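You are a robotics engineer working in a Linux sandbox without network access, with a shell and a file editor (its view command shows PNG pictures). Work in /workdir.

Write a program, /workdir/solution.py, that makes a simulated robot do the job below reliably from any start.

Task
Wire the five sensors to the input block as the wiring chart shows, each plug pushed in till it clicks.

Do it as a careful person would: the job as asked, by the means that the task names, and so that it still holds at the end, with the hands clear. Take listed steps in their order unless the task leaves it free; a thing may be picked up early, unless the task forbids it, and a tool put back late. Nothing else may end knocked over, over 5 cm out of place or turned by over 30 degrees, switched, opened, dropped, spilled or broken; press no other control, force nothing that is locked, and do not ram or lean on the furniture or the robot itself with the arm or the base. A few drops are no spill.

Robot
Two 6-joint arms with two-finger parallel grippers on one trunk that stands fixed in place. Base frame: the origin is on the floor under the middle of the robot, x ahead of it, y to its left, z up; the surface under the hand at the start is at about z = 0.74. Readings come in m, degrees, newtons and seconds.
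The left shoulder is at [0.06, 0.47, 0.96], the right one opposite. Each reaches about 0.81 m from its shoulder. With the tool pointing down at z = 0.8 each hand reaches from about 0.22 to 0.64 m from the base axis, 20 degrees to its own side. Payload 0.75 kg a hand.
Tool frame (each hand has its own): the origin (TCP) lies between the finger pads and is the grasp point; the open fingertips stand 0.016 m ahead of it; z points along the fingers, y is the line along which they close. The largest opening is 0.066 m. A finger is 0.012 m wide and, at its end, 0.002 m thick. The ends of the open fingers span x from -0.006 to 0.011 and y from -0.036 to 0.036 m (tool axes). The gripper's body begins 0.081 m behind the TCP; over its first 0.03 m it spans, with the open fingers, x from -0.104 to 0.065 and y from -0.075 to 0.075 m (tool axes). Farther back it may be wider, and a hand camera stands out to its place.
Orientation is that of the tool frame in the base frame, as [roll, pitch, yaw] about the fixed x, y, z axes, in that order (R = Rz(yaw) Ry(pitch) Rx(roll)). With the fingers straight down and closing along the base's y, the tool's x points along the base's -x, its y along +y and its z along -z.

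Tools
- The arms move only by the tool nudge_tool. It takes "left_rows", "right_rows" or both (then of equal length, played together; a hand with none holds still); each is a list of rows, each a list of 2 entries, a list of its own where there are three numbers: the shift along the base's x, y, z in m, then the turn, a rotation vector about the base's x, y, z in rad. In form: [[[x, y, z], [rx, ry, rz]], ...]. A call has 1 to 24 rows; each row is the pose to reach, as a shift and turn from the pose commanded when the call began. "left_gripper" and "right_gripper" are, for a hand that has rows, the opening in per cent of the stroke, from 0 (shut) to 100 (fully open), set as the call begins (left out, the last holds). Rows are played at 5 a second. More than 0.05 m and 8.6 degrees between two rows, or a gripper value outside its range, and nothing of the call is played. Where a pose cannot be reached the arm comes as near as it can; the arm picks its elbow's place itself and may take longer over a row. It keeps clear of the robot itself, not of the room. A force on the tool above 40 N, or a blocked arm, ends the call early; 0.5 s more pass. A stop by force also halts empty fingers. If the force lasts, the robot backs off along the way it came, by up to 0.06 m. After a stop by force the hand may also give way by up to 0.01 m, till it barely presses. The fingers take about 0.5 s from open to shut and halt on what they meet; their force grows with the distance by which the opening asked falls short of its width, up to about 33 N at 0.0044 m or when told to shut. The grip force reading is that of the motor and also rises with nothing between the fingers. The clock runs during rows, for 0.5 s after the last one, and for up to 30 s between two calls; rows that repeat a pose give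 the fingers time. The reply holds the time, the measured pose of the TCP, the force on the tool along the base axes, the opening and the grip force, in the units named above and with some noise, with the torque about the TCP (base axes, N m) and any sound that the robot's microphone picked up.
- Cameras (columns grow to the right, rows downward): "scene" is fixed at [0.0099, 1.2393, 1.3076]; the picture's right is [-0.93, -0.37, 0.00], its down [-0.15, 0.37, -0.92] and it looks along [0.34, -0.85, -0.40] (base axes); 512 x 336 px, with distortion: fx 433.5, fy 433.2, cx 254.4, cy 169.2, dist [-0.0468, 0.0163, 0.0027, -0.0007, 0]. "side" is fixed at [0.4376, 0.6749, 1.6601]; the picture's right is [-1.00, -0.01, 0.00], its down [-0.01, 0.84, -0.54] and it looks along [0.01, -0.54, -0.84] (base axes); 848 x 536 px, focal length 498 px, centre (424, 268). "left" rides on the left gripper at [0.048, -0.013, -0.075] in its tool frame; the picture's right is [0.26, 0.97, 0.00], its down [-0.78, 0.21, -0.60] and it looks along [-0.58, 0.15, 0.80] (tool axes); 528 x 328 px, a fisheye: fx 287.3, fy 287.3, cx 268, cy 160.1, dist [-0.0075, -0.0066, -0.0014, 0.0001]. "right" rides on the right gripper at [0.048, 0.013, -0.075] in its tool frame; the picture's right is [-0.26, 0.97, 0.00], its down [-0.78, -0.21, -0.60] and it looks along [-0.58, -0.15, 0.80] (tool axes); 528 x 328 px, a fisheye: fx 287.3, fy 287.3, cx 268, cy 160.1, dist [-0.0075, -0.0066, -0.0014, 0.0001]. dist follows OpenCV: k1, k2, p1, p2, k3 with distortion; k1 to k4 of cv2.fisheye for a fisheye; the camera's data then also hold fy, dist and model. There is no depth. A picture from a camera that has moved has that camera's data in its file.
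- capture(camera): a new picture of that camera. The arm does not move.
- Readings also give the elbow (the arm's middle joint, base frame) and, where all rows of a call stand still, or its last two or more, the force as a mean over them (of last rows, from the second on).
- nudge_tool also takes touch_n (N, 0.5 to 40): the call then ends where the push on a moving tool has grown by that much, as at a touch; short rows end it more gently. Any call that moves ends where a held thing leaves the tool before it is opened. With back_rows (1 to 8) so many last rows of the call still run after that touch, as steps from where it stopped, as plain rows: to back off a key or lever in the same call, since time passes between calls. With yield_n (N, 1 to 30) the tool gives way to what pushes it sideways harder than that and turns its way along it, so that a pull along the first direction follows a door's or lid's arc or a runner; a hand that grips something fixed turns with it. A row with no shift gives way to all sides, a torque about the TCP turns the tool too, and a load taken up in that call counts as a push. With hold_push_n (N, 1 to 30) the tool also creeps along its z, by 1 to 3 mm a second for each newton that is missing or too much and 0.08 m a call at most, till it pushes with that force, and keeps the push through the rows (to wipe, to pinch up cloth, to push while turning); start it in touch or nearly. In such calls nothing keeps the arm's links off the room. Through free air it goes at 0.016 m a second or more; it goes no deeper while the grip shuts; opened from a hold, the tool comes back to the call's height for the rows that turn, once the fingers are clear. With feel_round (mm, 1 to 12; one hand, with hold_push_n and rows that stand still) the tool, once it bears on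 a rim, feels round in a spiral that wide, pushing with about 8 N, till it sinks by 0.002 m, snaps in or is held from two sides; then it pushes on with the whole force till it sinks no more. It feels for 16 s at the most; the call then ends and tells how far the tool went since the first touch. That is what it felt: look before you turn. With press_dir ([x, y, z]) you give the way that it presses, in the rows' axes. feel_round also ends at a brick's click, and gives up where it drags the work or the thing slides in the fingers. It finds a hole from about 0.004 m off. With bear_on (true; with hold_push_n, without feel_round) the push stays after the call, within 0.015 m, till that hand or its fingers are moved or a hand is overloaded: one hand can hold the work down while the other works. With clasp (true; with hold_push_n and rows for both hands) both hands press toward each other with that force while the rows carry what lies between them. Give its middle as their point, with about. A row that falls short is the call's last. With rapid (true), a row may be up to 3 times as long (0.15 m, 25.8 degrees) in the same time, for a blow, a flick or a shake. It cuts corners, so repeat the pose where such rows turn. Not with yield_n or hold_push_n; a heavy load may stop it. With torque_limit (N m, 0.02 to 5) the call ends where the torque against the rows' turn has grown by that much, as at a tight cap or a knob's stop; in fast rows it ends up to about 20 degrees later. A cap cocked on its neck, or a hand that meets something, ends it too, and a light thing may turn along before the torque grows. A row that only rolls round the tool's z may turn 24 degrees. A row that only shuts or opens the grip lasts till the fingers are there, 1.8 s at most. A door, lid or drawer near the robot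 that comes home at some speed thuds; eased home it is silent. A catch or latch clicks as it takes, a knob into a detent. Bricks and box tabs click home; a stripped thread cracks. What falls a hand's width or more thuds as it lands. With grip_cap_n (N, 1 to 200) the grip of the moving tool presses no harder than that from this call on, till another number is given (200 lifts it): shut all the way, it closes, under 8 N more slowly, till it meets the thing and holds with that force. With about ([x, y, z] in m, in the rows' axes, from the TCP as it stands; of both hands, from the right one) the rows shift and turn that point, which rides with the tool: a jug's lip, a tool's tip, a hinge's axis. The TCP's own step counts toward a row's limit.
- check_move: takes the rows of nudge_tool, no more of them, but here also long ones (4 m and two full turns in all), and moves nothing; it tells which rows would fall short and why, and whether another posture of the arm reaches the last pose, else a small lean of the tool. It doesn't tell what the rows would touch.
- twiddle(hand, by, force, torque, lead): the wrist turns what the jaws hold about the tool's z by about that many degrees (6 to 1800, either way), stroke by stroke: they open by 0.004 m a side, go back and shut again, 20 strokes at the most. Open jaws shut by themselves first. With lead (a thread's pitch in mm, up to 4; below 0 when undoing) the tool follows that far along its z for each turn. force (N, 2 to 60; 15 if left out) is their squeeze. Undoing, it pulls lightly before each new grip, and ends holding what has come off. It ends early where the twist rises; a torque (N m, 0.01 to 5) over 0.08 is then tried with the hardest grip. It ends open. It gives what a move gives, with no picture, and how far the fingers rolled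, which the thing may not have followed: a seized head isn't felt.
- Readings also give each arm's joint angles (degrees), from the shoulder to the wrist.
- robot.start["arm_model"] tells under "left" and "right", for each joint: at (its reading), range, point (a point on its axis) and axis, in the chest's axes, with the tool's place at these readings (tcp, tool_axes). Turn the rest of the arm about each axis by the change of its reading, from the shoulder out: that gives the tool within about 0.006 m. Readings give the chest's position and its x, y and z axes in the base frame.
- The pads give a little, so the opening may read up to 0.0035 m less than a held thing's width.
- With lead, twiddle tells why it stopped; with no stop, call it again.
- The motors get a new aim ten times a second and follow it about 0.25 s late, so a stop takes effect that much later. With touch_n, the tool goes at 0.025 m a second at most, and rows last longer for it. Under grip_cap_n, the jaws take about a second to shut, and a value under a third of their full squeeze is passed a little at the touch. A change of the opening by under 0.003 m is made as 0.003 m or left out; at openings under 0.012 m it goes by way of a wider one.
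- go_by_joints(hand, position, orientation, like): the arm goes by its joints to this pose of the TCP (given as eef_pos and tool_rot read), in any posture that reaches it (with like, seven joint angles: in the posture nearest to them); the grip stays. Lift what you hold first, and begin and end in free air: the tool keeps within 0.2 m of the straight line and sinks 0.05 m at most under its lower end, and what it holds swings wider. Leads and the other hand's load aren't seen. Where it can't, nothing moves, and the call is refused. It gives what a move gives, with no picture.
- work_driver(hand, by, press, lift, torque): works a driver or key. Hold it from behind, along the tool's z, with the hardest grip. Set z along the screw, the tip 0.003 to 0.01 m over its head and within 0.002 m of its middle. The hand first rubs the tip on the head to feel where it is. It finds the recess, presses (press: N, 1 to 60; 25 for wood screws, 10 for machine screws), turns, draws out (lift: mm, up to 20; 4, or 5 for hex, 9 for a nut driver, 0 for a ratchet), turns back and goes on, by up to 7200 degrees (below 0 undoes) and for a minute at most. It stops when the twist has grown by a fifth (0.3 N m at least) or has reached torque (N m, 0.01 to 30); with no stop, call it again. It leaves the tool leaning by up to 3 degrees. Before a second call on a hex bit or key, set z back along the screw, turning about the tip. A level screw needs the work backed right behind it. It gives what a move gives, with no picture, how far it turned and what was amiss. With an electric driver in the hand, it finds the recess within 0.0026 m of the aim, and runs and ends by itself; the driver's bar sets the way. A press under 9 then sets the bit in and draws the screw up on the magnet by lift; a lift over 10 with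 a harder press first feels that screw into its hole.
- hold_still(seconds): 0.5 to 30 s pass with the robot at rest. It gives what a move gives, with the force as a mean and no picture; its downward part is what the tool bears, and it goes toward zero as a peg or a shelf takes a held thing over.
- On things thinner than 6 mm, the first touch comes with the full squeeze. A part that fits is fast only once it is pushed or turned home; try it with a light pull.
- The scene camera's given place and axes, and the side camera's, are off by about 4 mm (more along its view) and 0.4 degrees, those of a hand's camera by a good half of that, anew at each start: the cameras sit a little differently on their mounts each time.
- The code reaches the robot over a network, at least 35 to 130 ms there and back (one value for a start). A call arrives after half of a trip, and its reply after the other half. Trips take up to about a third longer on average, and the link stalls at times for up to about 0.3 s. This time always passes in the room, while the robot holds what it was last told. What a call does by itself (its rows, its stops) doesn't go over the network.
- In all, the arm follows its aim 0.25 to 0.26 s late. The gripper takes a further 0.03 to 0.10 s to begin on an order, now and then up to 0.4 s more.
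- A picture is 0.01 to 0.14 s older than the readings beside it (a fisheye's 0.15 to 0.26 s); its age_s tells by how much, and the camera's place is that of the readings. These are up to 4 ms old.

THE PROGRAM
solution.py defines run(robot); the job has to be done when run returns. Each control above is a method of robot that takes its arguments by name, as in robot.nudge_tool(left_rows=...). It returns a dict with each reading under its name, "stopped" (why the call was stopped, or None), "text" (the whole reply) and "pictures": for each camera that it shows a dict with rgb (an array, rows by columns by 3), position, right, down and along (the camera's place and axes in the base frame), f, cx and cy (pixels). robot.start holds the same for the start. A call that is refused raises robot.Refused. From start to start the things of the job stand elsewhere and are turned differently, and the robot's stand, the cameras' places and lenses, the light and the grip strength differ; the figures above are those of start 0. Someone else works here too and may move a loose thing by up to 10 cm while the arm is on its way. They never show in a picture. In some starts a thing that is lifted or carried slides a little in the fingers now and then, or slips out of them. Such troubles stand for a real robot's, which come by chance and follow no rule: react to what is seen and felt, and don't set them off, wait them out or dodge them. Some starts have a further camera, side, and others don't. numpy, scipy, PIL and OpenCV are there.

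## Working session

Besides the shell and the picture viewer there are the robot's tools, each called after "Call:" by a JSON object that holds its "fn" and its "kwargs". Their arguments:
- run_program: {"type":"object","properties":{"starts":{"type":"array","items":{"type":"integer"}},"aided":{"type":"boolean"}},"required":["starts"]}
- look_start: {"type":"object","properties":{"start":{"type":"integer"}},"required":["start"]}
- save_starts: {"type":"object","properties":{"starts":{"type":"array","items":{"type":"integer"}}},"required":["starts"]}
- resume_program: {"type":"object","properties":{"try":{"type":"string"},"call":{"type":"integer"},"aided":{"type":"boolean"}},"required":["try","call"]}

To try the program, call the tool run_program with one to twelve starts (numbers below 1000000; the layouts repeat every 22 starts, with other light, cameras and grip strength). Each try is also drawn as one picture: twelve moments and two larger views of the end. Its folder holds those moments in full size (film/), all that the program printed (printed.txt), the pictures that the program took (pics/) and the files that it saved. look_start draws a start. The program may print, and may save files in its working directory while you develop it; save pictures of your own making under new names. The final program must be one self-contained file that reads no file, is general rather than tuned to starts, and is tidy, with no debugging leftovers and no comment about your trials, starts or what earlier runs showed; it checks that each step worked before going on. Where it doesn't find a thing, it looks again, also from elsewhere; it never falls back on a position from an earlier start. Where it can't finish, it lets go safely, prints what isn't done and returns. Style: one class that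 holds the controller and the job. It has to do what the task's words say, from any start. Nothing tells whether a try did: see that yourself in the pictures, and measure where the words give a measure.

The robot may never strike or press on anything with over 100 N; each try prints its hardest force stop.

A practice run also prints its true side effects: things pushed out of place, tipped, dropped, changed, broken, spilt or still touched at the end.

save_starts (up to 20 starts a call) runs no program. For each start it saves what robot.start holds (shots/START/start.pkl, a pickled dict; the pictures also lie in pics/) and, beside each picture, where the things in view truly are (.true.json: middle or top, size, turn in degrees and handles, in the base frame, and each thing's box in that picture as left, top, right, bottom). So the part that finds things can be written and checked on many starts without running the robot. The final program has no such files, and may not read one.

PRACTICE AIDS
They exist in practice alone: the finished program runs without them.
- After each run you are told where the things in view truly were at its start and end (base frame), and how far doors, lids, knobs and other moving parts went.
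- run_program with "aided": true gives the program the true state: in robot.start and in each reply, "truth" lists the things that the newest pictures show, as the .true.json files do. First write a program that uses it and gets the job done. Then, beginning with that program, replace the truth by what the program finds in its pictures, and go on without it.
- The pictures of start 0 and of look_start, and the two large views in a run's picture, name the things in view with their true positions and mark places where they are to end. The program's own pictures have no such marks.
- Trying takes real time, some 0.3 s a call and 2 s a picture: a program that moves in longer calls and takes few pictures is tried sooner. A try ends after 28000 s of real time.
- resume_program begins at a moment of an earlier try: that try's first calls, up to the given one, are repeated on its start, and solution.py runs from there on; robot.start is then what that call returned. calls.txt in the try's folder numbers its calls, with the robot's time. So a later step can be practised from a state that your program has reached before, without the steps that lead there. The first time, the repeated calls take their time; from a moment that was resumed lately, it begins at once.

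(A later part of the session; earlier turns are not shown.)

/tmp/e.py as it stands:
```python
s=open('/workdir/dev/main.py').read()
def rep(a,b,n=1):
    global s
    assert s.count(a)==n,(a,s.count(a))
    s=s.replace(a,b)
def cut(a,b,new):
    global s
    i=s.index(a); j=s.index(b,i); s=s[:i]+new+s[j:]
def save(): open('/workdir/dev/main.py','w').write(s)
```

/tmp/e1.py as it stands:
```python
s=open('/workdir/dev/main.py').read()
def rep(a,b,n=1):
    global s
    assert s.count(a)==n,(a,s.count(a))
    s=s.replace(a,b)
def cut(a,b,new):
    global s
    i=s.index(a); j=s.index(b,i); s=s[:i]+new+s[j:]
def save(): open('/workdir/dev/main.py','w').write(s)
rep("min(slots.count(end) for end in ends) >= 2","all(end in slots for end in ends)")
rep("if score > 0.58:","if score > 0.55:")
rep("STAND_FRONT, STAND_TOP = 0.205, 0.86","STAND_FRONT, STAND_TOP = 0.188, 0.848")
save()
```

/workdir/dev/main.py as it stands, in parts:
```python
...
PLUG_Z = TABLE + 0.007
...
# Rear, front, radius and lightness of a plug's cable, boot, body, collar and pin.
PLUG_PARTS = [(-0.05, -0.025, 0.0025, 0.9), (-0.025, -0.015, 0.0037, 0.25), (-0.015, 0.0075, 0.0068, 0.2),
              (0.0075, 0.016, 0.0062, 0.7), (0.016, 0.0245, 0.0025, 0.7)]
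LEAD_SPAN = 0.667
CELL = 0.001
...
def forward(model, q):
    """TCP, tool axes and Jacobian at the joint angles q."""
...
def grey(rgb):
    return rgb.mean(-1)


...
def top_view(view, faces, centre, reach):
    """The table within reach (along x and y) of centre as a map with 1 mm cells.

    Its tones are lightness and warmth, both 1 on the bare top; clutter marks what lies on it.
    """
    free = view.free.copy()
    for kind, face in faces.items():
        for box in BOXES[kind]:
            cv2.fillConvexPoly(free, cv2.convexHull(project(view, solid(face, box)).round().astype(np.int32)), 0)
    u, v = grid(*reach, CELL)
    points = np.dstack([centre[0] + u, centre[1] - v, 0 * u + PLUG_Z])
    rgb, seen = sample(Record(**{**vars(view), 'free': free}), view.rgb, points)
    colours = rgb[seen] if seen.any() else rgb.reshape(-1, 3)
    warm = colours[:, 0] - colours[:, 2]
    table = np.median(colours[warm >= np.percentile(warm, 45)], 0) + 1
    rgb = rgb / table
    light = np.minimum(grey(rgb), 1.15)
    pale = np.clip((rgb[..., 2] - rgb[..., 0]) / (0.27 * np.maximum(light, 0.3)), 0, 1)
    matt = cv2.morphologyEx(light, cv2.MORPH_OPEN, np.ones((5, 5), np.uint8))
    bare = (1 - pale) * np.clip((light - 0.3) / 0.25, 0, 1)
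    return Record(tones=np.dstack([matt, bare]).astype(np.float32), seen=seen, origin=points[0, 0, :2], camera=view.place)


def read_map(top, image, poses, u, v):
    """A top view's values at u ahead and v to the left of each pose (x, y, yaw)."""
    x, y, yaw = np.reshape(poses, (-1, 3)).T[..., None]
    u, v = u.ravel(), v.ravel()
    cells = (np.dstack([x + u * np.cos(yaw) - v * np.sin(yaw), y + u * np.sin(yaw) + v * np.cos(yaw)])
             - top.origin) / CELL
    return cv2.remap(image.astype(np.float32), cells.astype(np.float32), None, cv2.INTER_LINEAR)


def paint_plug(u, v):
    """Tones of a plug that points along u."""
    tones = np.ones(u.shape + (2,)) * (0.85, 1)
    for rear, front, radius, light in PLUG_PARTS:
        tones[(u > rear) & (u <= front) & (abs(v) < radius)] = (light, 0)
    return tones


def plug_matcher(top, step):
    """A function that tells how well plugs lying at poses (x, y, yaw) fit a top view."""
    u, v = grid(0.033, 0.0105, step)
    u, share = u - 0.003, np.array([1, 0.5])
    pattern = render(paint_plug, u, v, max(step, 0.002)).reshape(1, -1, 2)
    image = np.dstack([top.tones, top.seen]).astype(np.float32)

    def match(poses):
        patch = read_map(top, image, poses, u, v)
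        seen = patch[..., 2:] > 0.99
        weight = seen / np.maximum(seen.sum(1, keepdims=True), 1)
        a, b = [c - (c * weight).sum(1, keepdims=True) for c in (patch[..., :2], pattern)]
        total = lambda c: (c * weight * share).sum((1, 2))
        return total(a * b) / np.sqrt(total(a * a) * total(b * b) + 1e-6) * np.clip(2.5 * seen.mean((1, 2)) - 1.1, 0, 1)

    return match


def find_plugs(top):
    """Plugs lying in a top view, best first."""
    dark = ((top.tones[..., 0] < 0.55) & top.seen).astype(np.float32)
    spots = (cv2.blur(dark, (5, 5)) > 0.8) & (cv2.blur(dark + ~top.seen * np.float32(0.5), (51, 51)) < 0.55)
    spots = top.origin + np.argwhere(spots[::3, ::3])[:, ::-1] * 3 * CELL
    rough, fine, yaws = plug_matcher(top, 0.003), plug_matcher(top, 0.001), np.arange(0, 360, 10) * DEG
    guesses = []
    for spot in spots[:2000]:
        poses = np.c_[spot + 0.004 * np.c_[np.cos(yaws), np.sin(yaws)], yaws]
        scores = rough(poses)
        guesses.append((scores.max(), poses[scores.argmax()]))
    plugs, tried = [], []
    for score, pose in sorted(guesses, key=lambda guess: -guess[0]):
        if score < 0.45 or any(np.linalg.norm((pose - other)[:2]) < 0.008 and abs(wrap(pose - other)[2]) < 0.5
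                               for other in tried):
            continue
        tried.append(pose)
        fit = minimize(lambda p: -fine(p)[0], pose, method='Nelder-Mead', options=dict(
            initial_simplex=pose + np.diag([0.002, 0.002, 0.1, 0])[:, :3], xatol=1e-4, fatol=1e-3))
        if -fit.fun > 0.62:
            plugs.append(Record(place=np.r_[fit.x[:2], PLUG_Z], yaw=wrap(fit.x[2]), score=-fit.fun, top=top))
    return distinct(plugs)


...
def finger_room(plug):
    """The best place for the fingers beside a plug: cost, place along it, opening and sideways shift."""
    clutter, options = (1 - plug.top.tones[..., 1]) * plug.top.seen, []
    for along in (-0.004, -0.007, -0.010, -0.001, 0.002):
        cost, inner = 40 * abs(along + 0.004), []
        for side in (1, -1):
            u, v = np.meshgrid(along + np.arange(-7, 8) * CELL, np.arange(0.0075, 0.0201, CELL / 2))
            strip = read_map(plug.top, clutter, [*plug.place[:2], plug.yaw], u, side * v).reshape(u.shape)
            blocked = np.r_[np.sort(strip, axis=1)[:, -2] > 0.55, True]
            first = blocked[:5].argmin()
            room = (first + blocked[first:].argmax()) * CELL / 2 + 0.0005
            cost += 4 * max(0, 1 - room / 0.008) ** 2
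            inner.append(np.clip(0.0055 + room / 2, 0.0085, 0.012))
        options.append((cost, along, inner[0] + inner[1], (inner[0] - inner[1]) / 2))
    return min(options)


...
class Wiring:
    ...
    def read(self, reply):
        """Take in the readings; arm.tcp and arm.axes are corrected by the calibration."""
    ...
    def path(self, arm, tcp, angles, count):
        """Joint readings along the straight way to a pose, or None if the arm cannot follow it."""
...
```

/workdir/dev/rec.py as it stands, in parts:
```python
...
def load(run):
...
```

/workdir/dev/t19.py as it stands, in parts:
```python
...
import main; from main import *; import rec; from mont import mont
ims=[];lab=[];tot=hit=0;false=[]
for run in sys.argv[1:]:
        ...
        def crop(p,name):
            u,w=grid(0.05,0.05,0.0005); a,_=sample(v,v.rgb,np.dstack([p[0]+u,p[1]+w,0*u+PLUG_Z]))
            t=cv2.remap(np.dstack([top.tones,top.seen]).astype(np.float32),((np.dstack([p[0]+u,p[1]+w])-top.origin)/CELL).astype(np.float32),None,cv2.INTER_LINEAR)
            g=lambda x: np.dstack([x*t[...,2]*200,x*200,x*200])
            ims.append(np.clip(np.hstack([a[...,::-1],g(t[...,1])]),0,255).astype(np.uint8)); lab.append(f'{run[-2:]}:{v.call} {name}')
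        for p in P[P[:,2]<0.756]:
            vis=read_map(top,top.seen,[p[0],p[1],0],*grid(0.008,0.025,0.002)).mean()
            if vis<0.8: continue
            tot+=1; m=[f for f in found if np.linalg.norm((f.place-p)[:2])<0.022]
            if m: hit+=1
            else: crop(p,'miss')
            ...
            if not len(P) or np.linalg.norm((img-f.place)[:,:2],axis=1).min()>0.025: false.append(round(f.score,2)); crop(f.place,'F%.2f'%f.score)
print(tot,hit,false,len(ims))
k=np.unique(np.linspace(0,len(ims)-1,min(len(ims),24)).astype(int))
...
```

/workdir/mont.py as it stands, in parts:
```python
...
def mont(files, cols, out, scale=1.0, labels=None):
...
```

View /workdir/v/a.png

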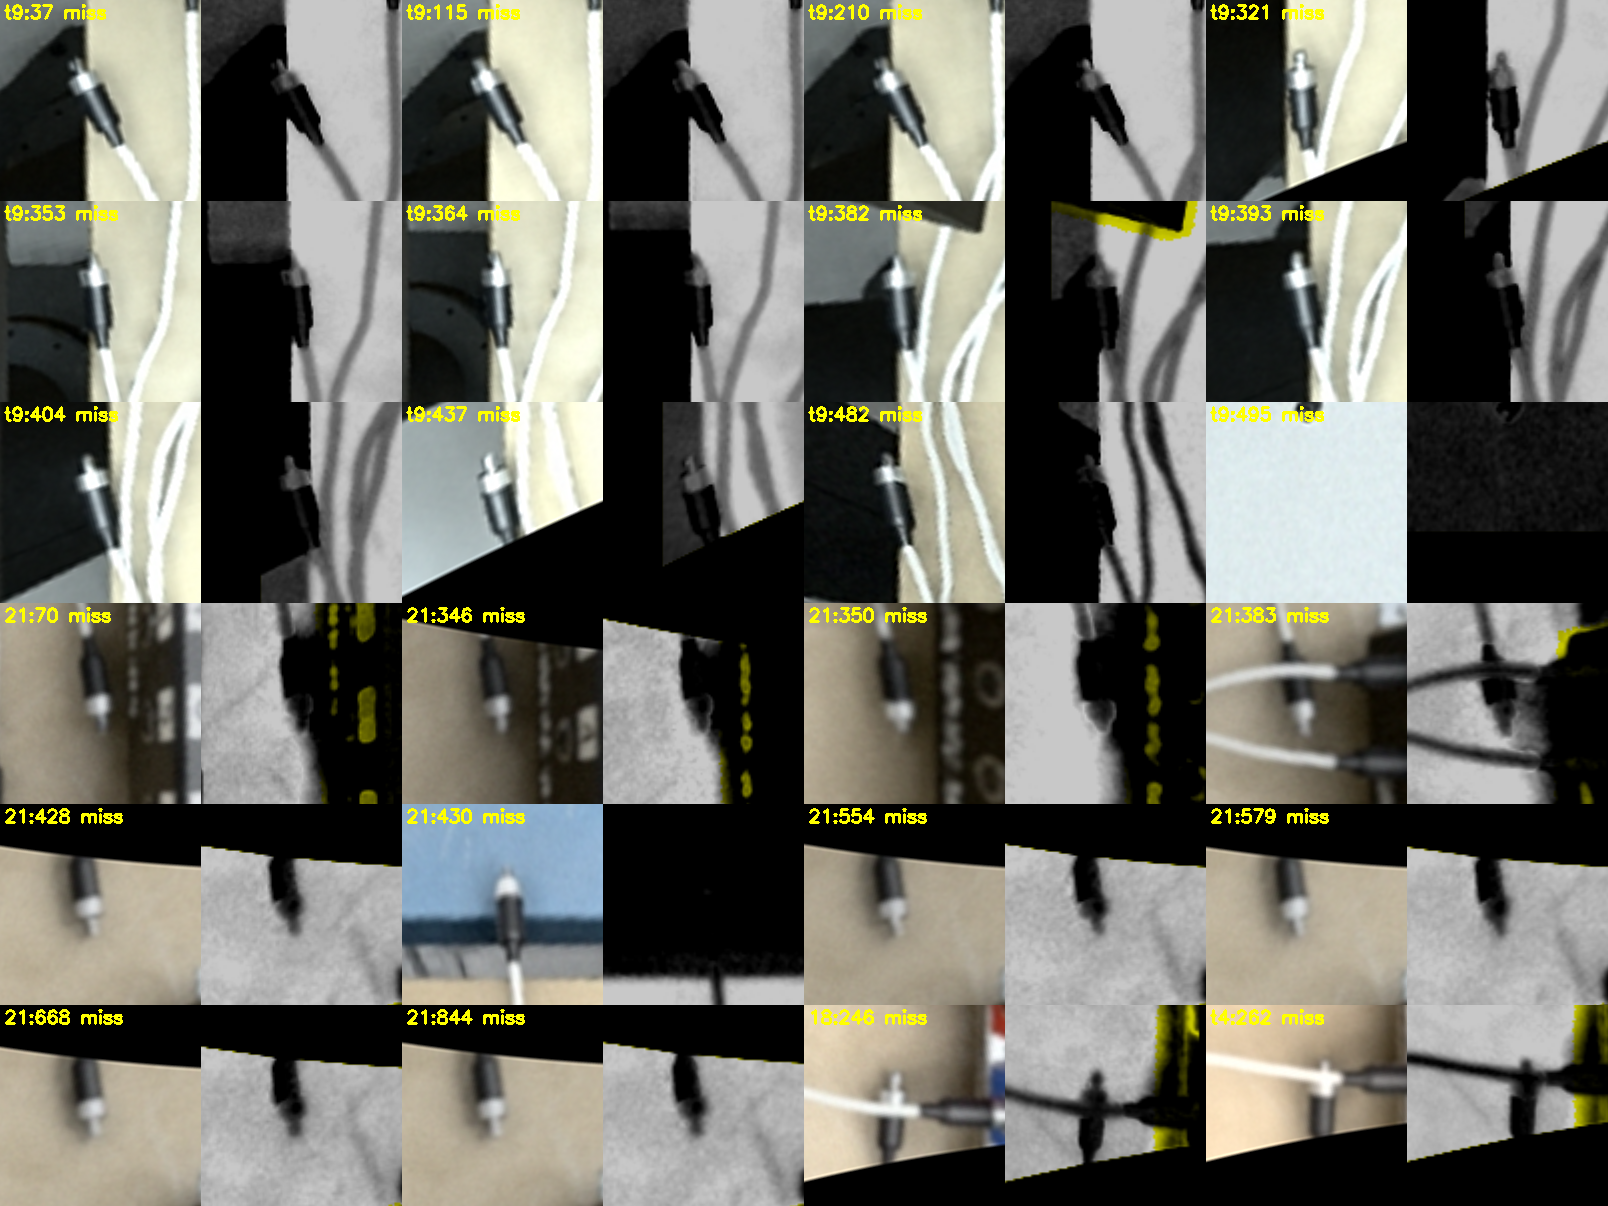

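```bash
cd /workdir; cat /tmp/e.py - > /tmp/e1.py <<'EOF'
cut('''    Its tones are lightness and warmth, both 1''','''    free = view.free.copy()''','''    Its tones are lightness and warmth, both 1 on the bare top, also in shade; table marks the top's extent.
    """
''')
cut('''    table = np.median(colours[warm >= np.percentile(warm, 45)], 0) + 1''','''def read_map(''','''    rgb = rgb / (np.median(colours[warm >= np.percentile(warm, 45)], 0) + 1)
    pale = np.clip((rgb[..., 2] - rgb[..., 0]) / (0.27 * np.maximum(grey(rgb), 0.3)), 0, 1)
    wood = cv2.erode((seen & (cv2.blur(pale, (3, 3)) < 0.3) & (grey(rgb) > 0.3)).astype(np.float32), np.ones((3, 3)))
    blur = lambda image: cv2.GaussianBlur(image, (0, 0), 7) + 0.02
    light = np.minimum(grey(rgb) * blur(wood) / blur(grey(rgb) * wood), 1.15)
    matt = cv2.morphologyEx(light, cv2.MORPH_OPEN, np.ones((5, 5), np.uint8))
    bare = (1 - pale) * np.clip((light - 0.3) / 0.25, 0, 1)
    table, patches = np.zeros(seen.shape, np.uint8), cv2.morphologyEx(wood, cv2.MORPH_OPEN, np.ones((5, 5)))
    if patches.any():
        cv2.fillConvexPoly(table, cv2.convexHull(cv2.findNonZero(patches)), 1)
    return Record(tones=np.dstack([matt, bare]).astype(np.float32), seen=seen, table=seen & (table > 0),
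                  origin=points[0, 0, :2], camera=view.place)


''')
rep('''    image = np.dstack([top.tones, top.seen]).astype(np.float32)

    def match(poses):
        patch = read_map(top, image, poses, u, v)
        seen = patch[..., 2:] > 0.99
''','''    image = np.dstack([top.tones, top.seen, top.table]).astype(np.float32)

    def match(poses):
        patch = read_map(top, image, poses, u, v)
        seen = np.where(pattern[..., 1:] < 0.2, patch[..., 2:3], patch[..., 3:]) > 0.99
''')
rep('''(cv2.blur(dark + ~top.seen * np.float32(0.5), (51, 51)) < 0.55)''','''(cv2.blur(np.where(top.table, dark, 0.75), (51, 51)) < 0.58)''')
rep('''(1 - plug.top.tones[..., 1]) * plug.top.seen, []''','''(1 - plug.top.tones[..., 1]) * plug.top.table, []''')
save()
EOF
python3 /tmp/e1.py
python3 - <<'EOF'
s=open('/workdir/dev/t19.py').read()
s=s.replace("np.dstack([top.tones,top.seen])","np.dstack([top.tones,top.table])").replace("if vis<0.8","if vis<0.95").replace("if m: hit+=1","if m: hit+=1; S.append(m[0].score)").replace("false=[]","false=[];S=[]").replace("print(tot,hit,false,len(ims))","print(tot,hit,[float(f) for f in false],len(ims),np.percentile(S,[1,3,10,50,90]).round(2))")
open('/workdir/dev/t19.py','w').write(s)
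EOF
time python3 dev/t19.py 015_start9 015_start21 015_start18 014_start0 014_start4
```

```text
754 700 [0.69, 0.62] 56 [0.66 0.68 0.76 0.88 0.92]
real	2m18.316s
user	2m16.715s
sys	0m1.562s
```

View /workdir/v/a.png

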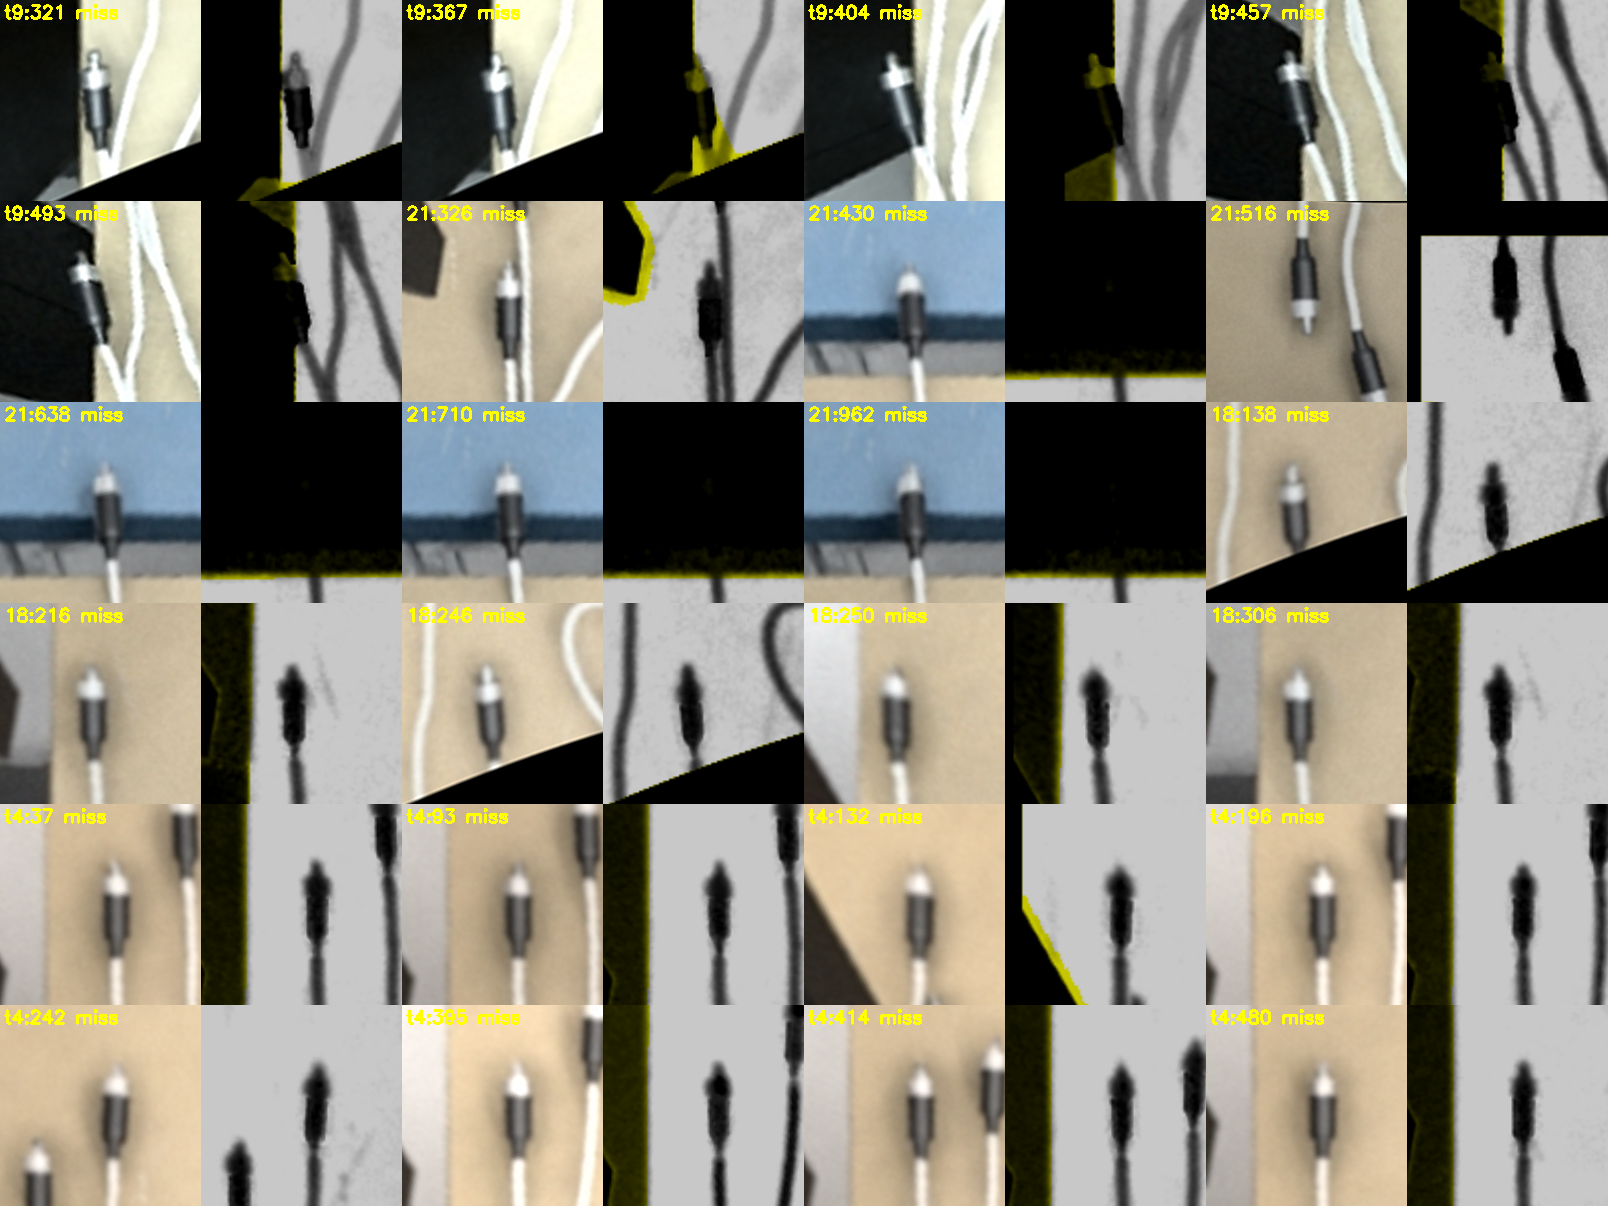

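```bash
cd /workdir; cat > dev/t22.py <<'EOF'
import sys; sys.path.insert(0,'dev'); sys.path.insert(0,'.')
import main; from main import *; import rec; from mont import mont
ims=[];lab=[]
for run,calls in (('014_start4',[37,242]),('015_start18',[138,216]),('015_start9',[321,404,457,37]),('015_start21',[326,70,346,383])):
    d=rec.load(run); faces=d['extra']['faces']
    for v in d['views']:
        if v.call in calls:
            A=d['arms'][v.arm]; tcp,axes,_=forward(A.model,v.q+A.offset); ray=axes@np.array([-0.42,0.14*A.side,0.9]); c=v.place+ray*(PLUG_Z-v.place[2])/ray[2]
            top=top_view(v,faces,c,(0.17,0.22)); found=find_plugs(top)
            im=np.dstack([top.tones[...,0]*200*top.seen,top.tones[...,0]*200*top.seen,top.tones[...,0]*200*top.table]); im=np.clip(im,0,255).astype(np.uint8)
            dark=(top.tones[...,0]<0.55)&top.table; im[dark]=(0,0,160)
            for f in found: cv2.putText(im,'%.2f'%f.score,tuple(((f.place[:2]-top.origin)/CELL).astype(int)+8),0,0.5,(255,0,0),2)
            ims.append(im); lab.append(f'{run[-2:]}:{v.call}')
mont(ims,4,'v/a.png',1.1,lab)
EOF
python3 dev/t22.py
```

```text
(no output)
```

View /workdir/v/a.png

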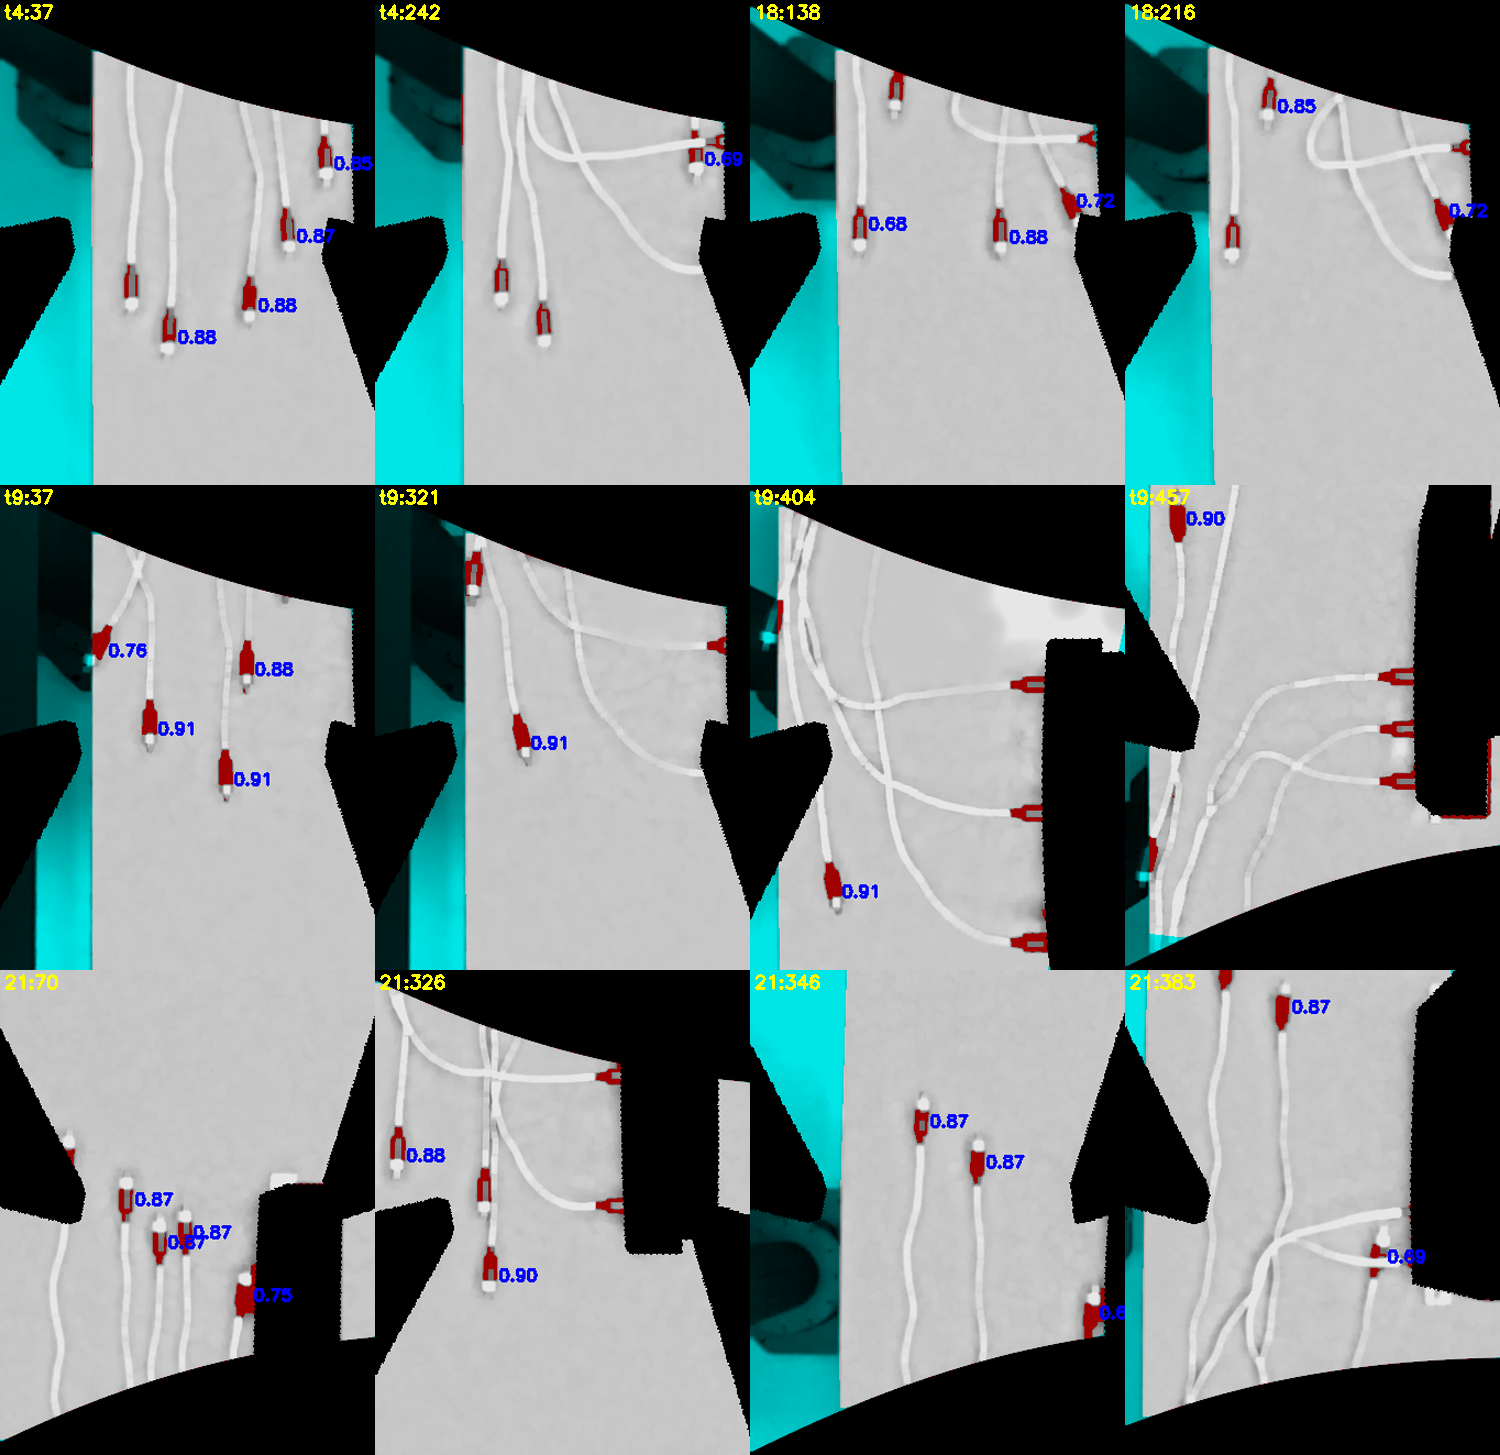

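```bash
cd /workdir; cat /tmp/e.py - > /tmp/e1.py <<'EOF'
cut('''    dark = ((top.tones[..., 0] < 0.55)''','''    spots = top.origin''','''    dark = (top.tones[..., 0] < 0.72) & top.seen
    spots = (cv2.blur(np.float32(dark), (5, 5)) > 0.8) & (cv2.blur(np.float32(top.table & ~dark), (35, 35)) > 0.15)
''')
rep("np.ones(u.shape + (2,)) * (0.85, 1)","np.ones(u.shape + (2,))")
cut("PLUG_PARTS = ","LEAD_SPAN",'''PLUG_PARTS = [(-0.05, -0.025, 0.0025, 1.1), (-0.025, -0.015, 0.0037, 0.35), (-0.015, 0.0075, 0.0068, 0.3),
              (0.0075, 0.016, 0.0062, 1), (0.016, 0.0245, 0.0025, 0.9)]
''')
save()
EOF
python3 /tmp/e1.py; (python3 dev/t19.py 015_start18 014_start0 014_start4 > /tmp/o1 2>&1; cp v/a.png v/b.png) & sleep 1;  sed 's#v/a.png#v/c.png#' dev/t19.py > dev/t19b.py; time python3 dev/t19b.py 015_start9 015_start21; wait; cat /tmp/o1
```

```text
438 419 [0.63, 0.62, 0.62, 0.62, 0.63, 0.71, 0.64] 26 [0.67 0.71 0.83 0.9  0.92]
316 315 [0.62, 0.63, 0.64, 0.63] 5 [0.72 0.76 0.82 0.9  0.93]
real	1m49.693s
user	2m44.072s
sys	0m2.205s
```

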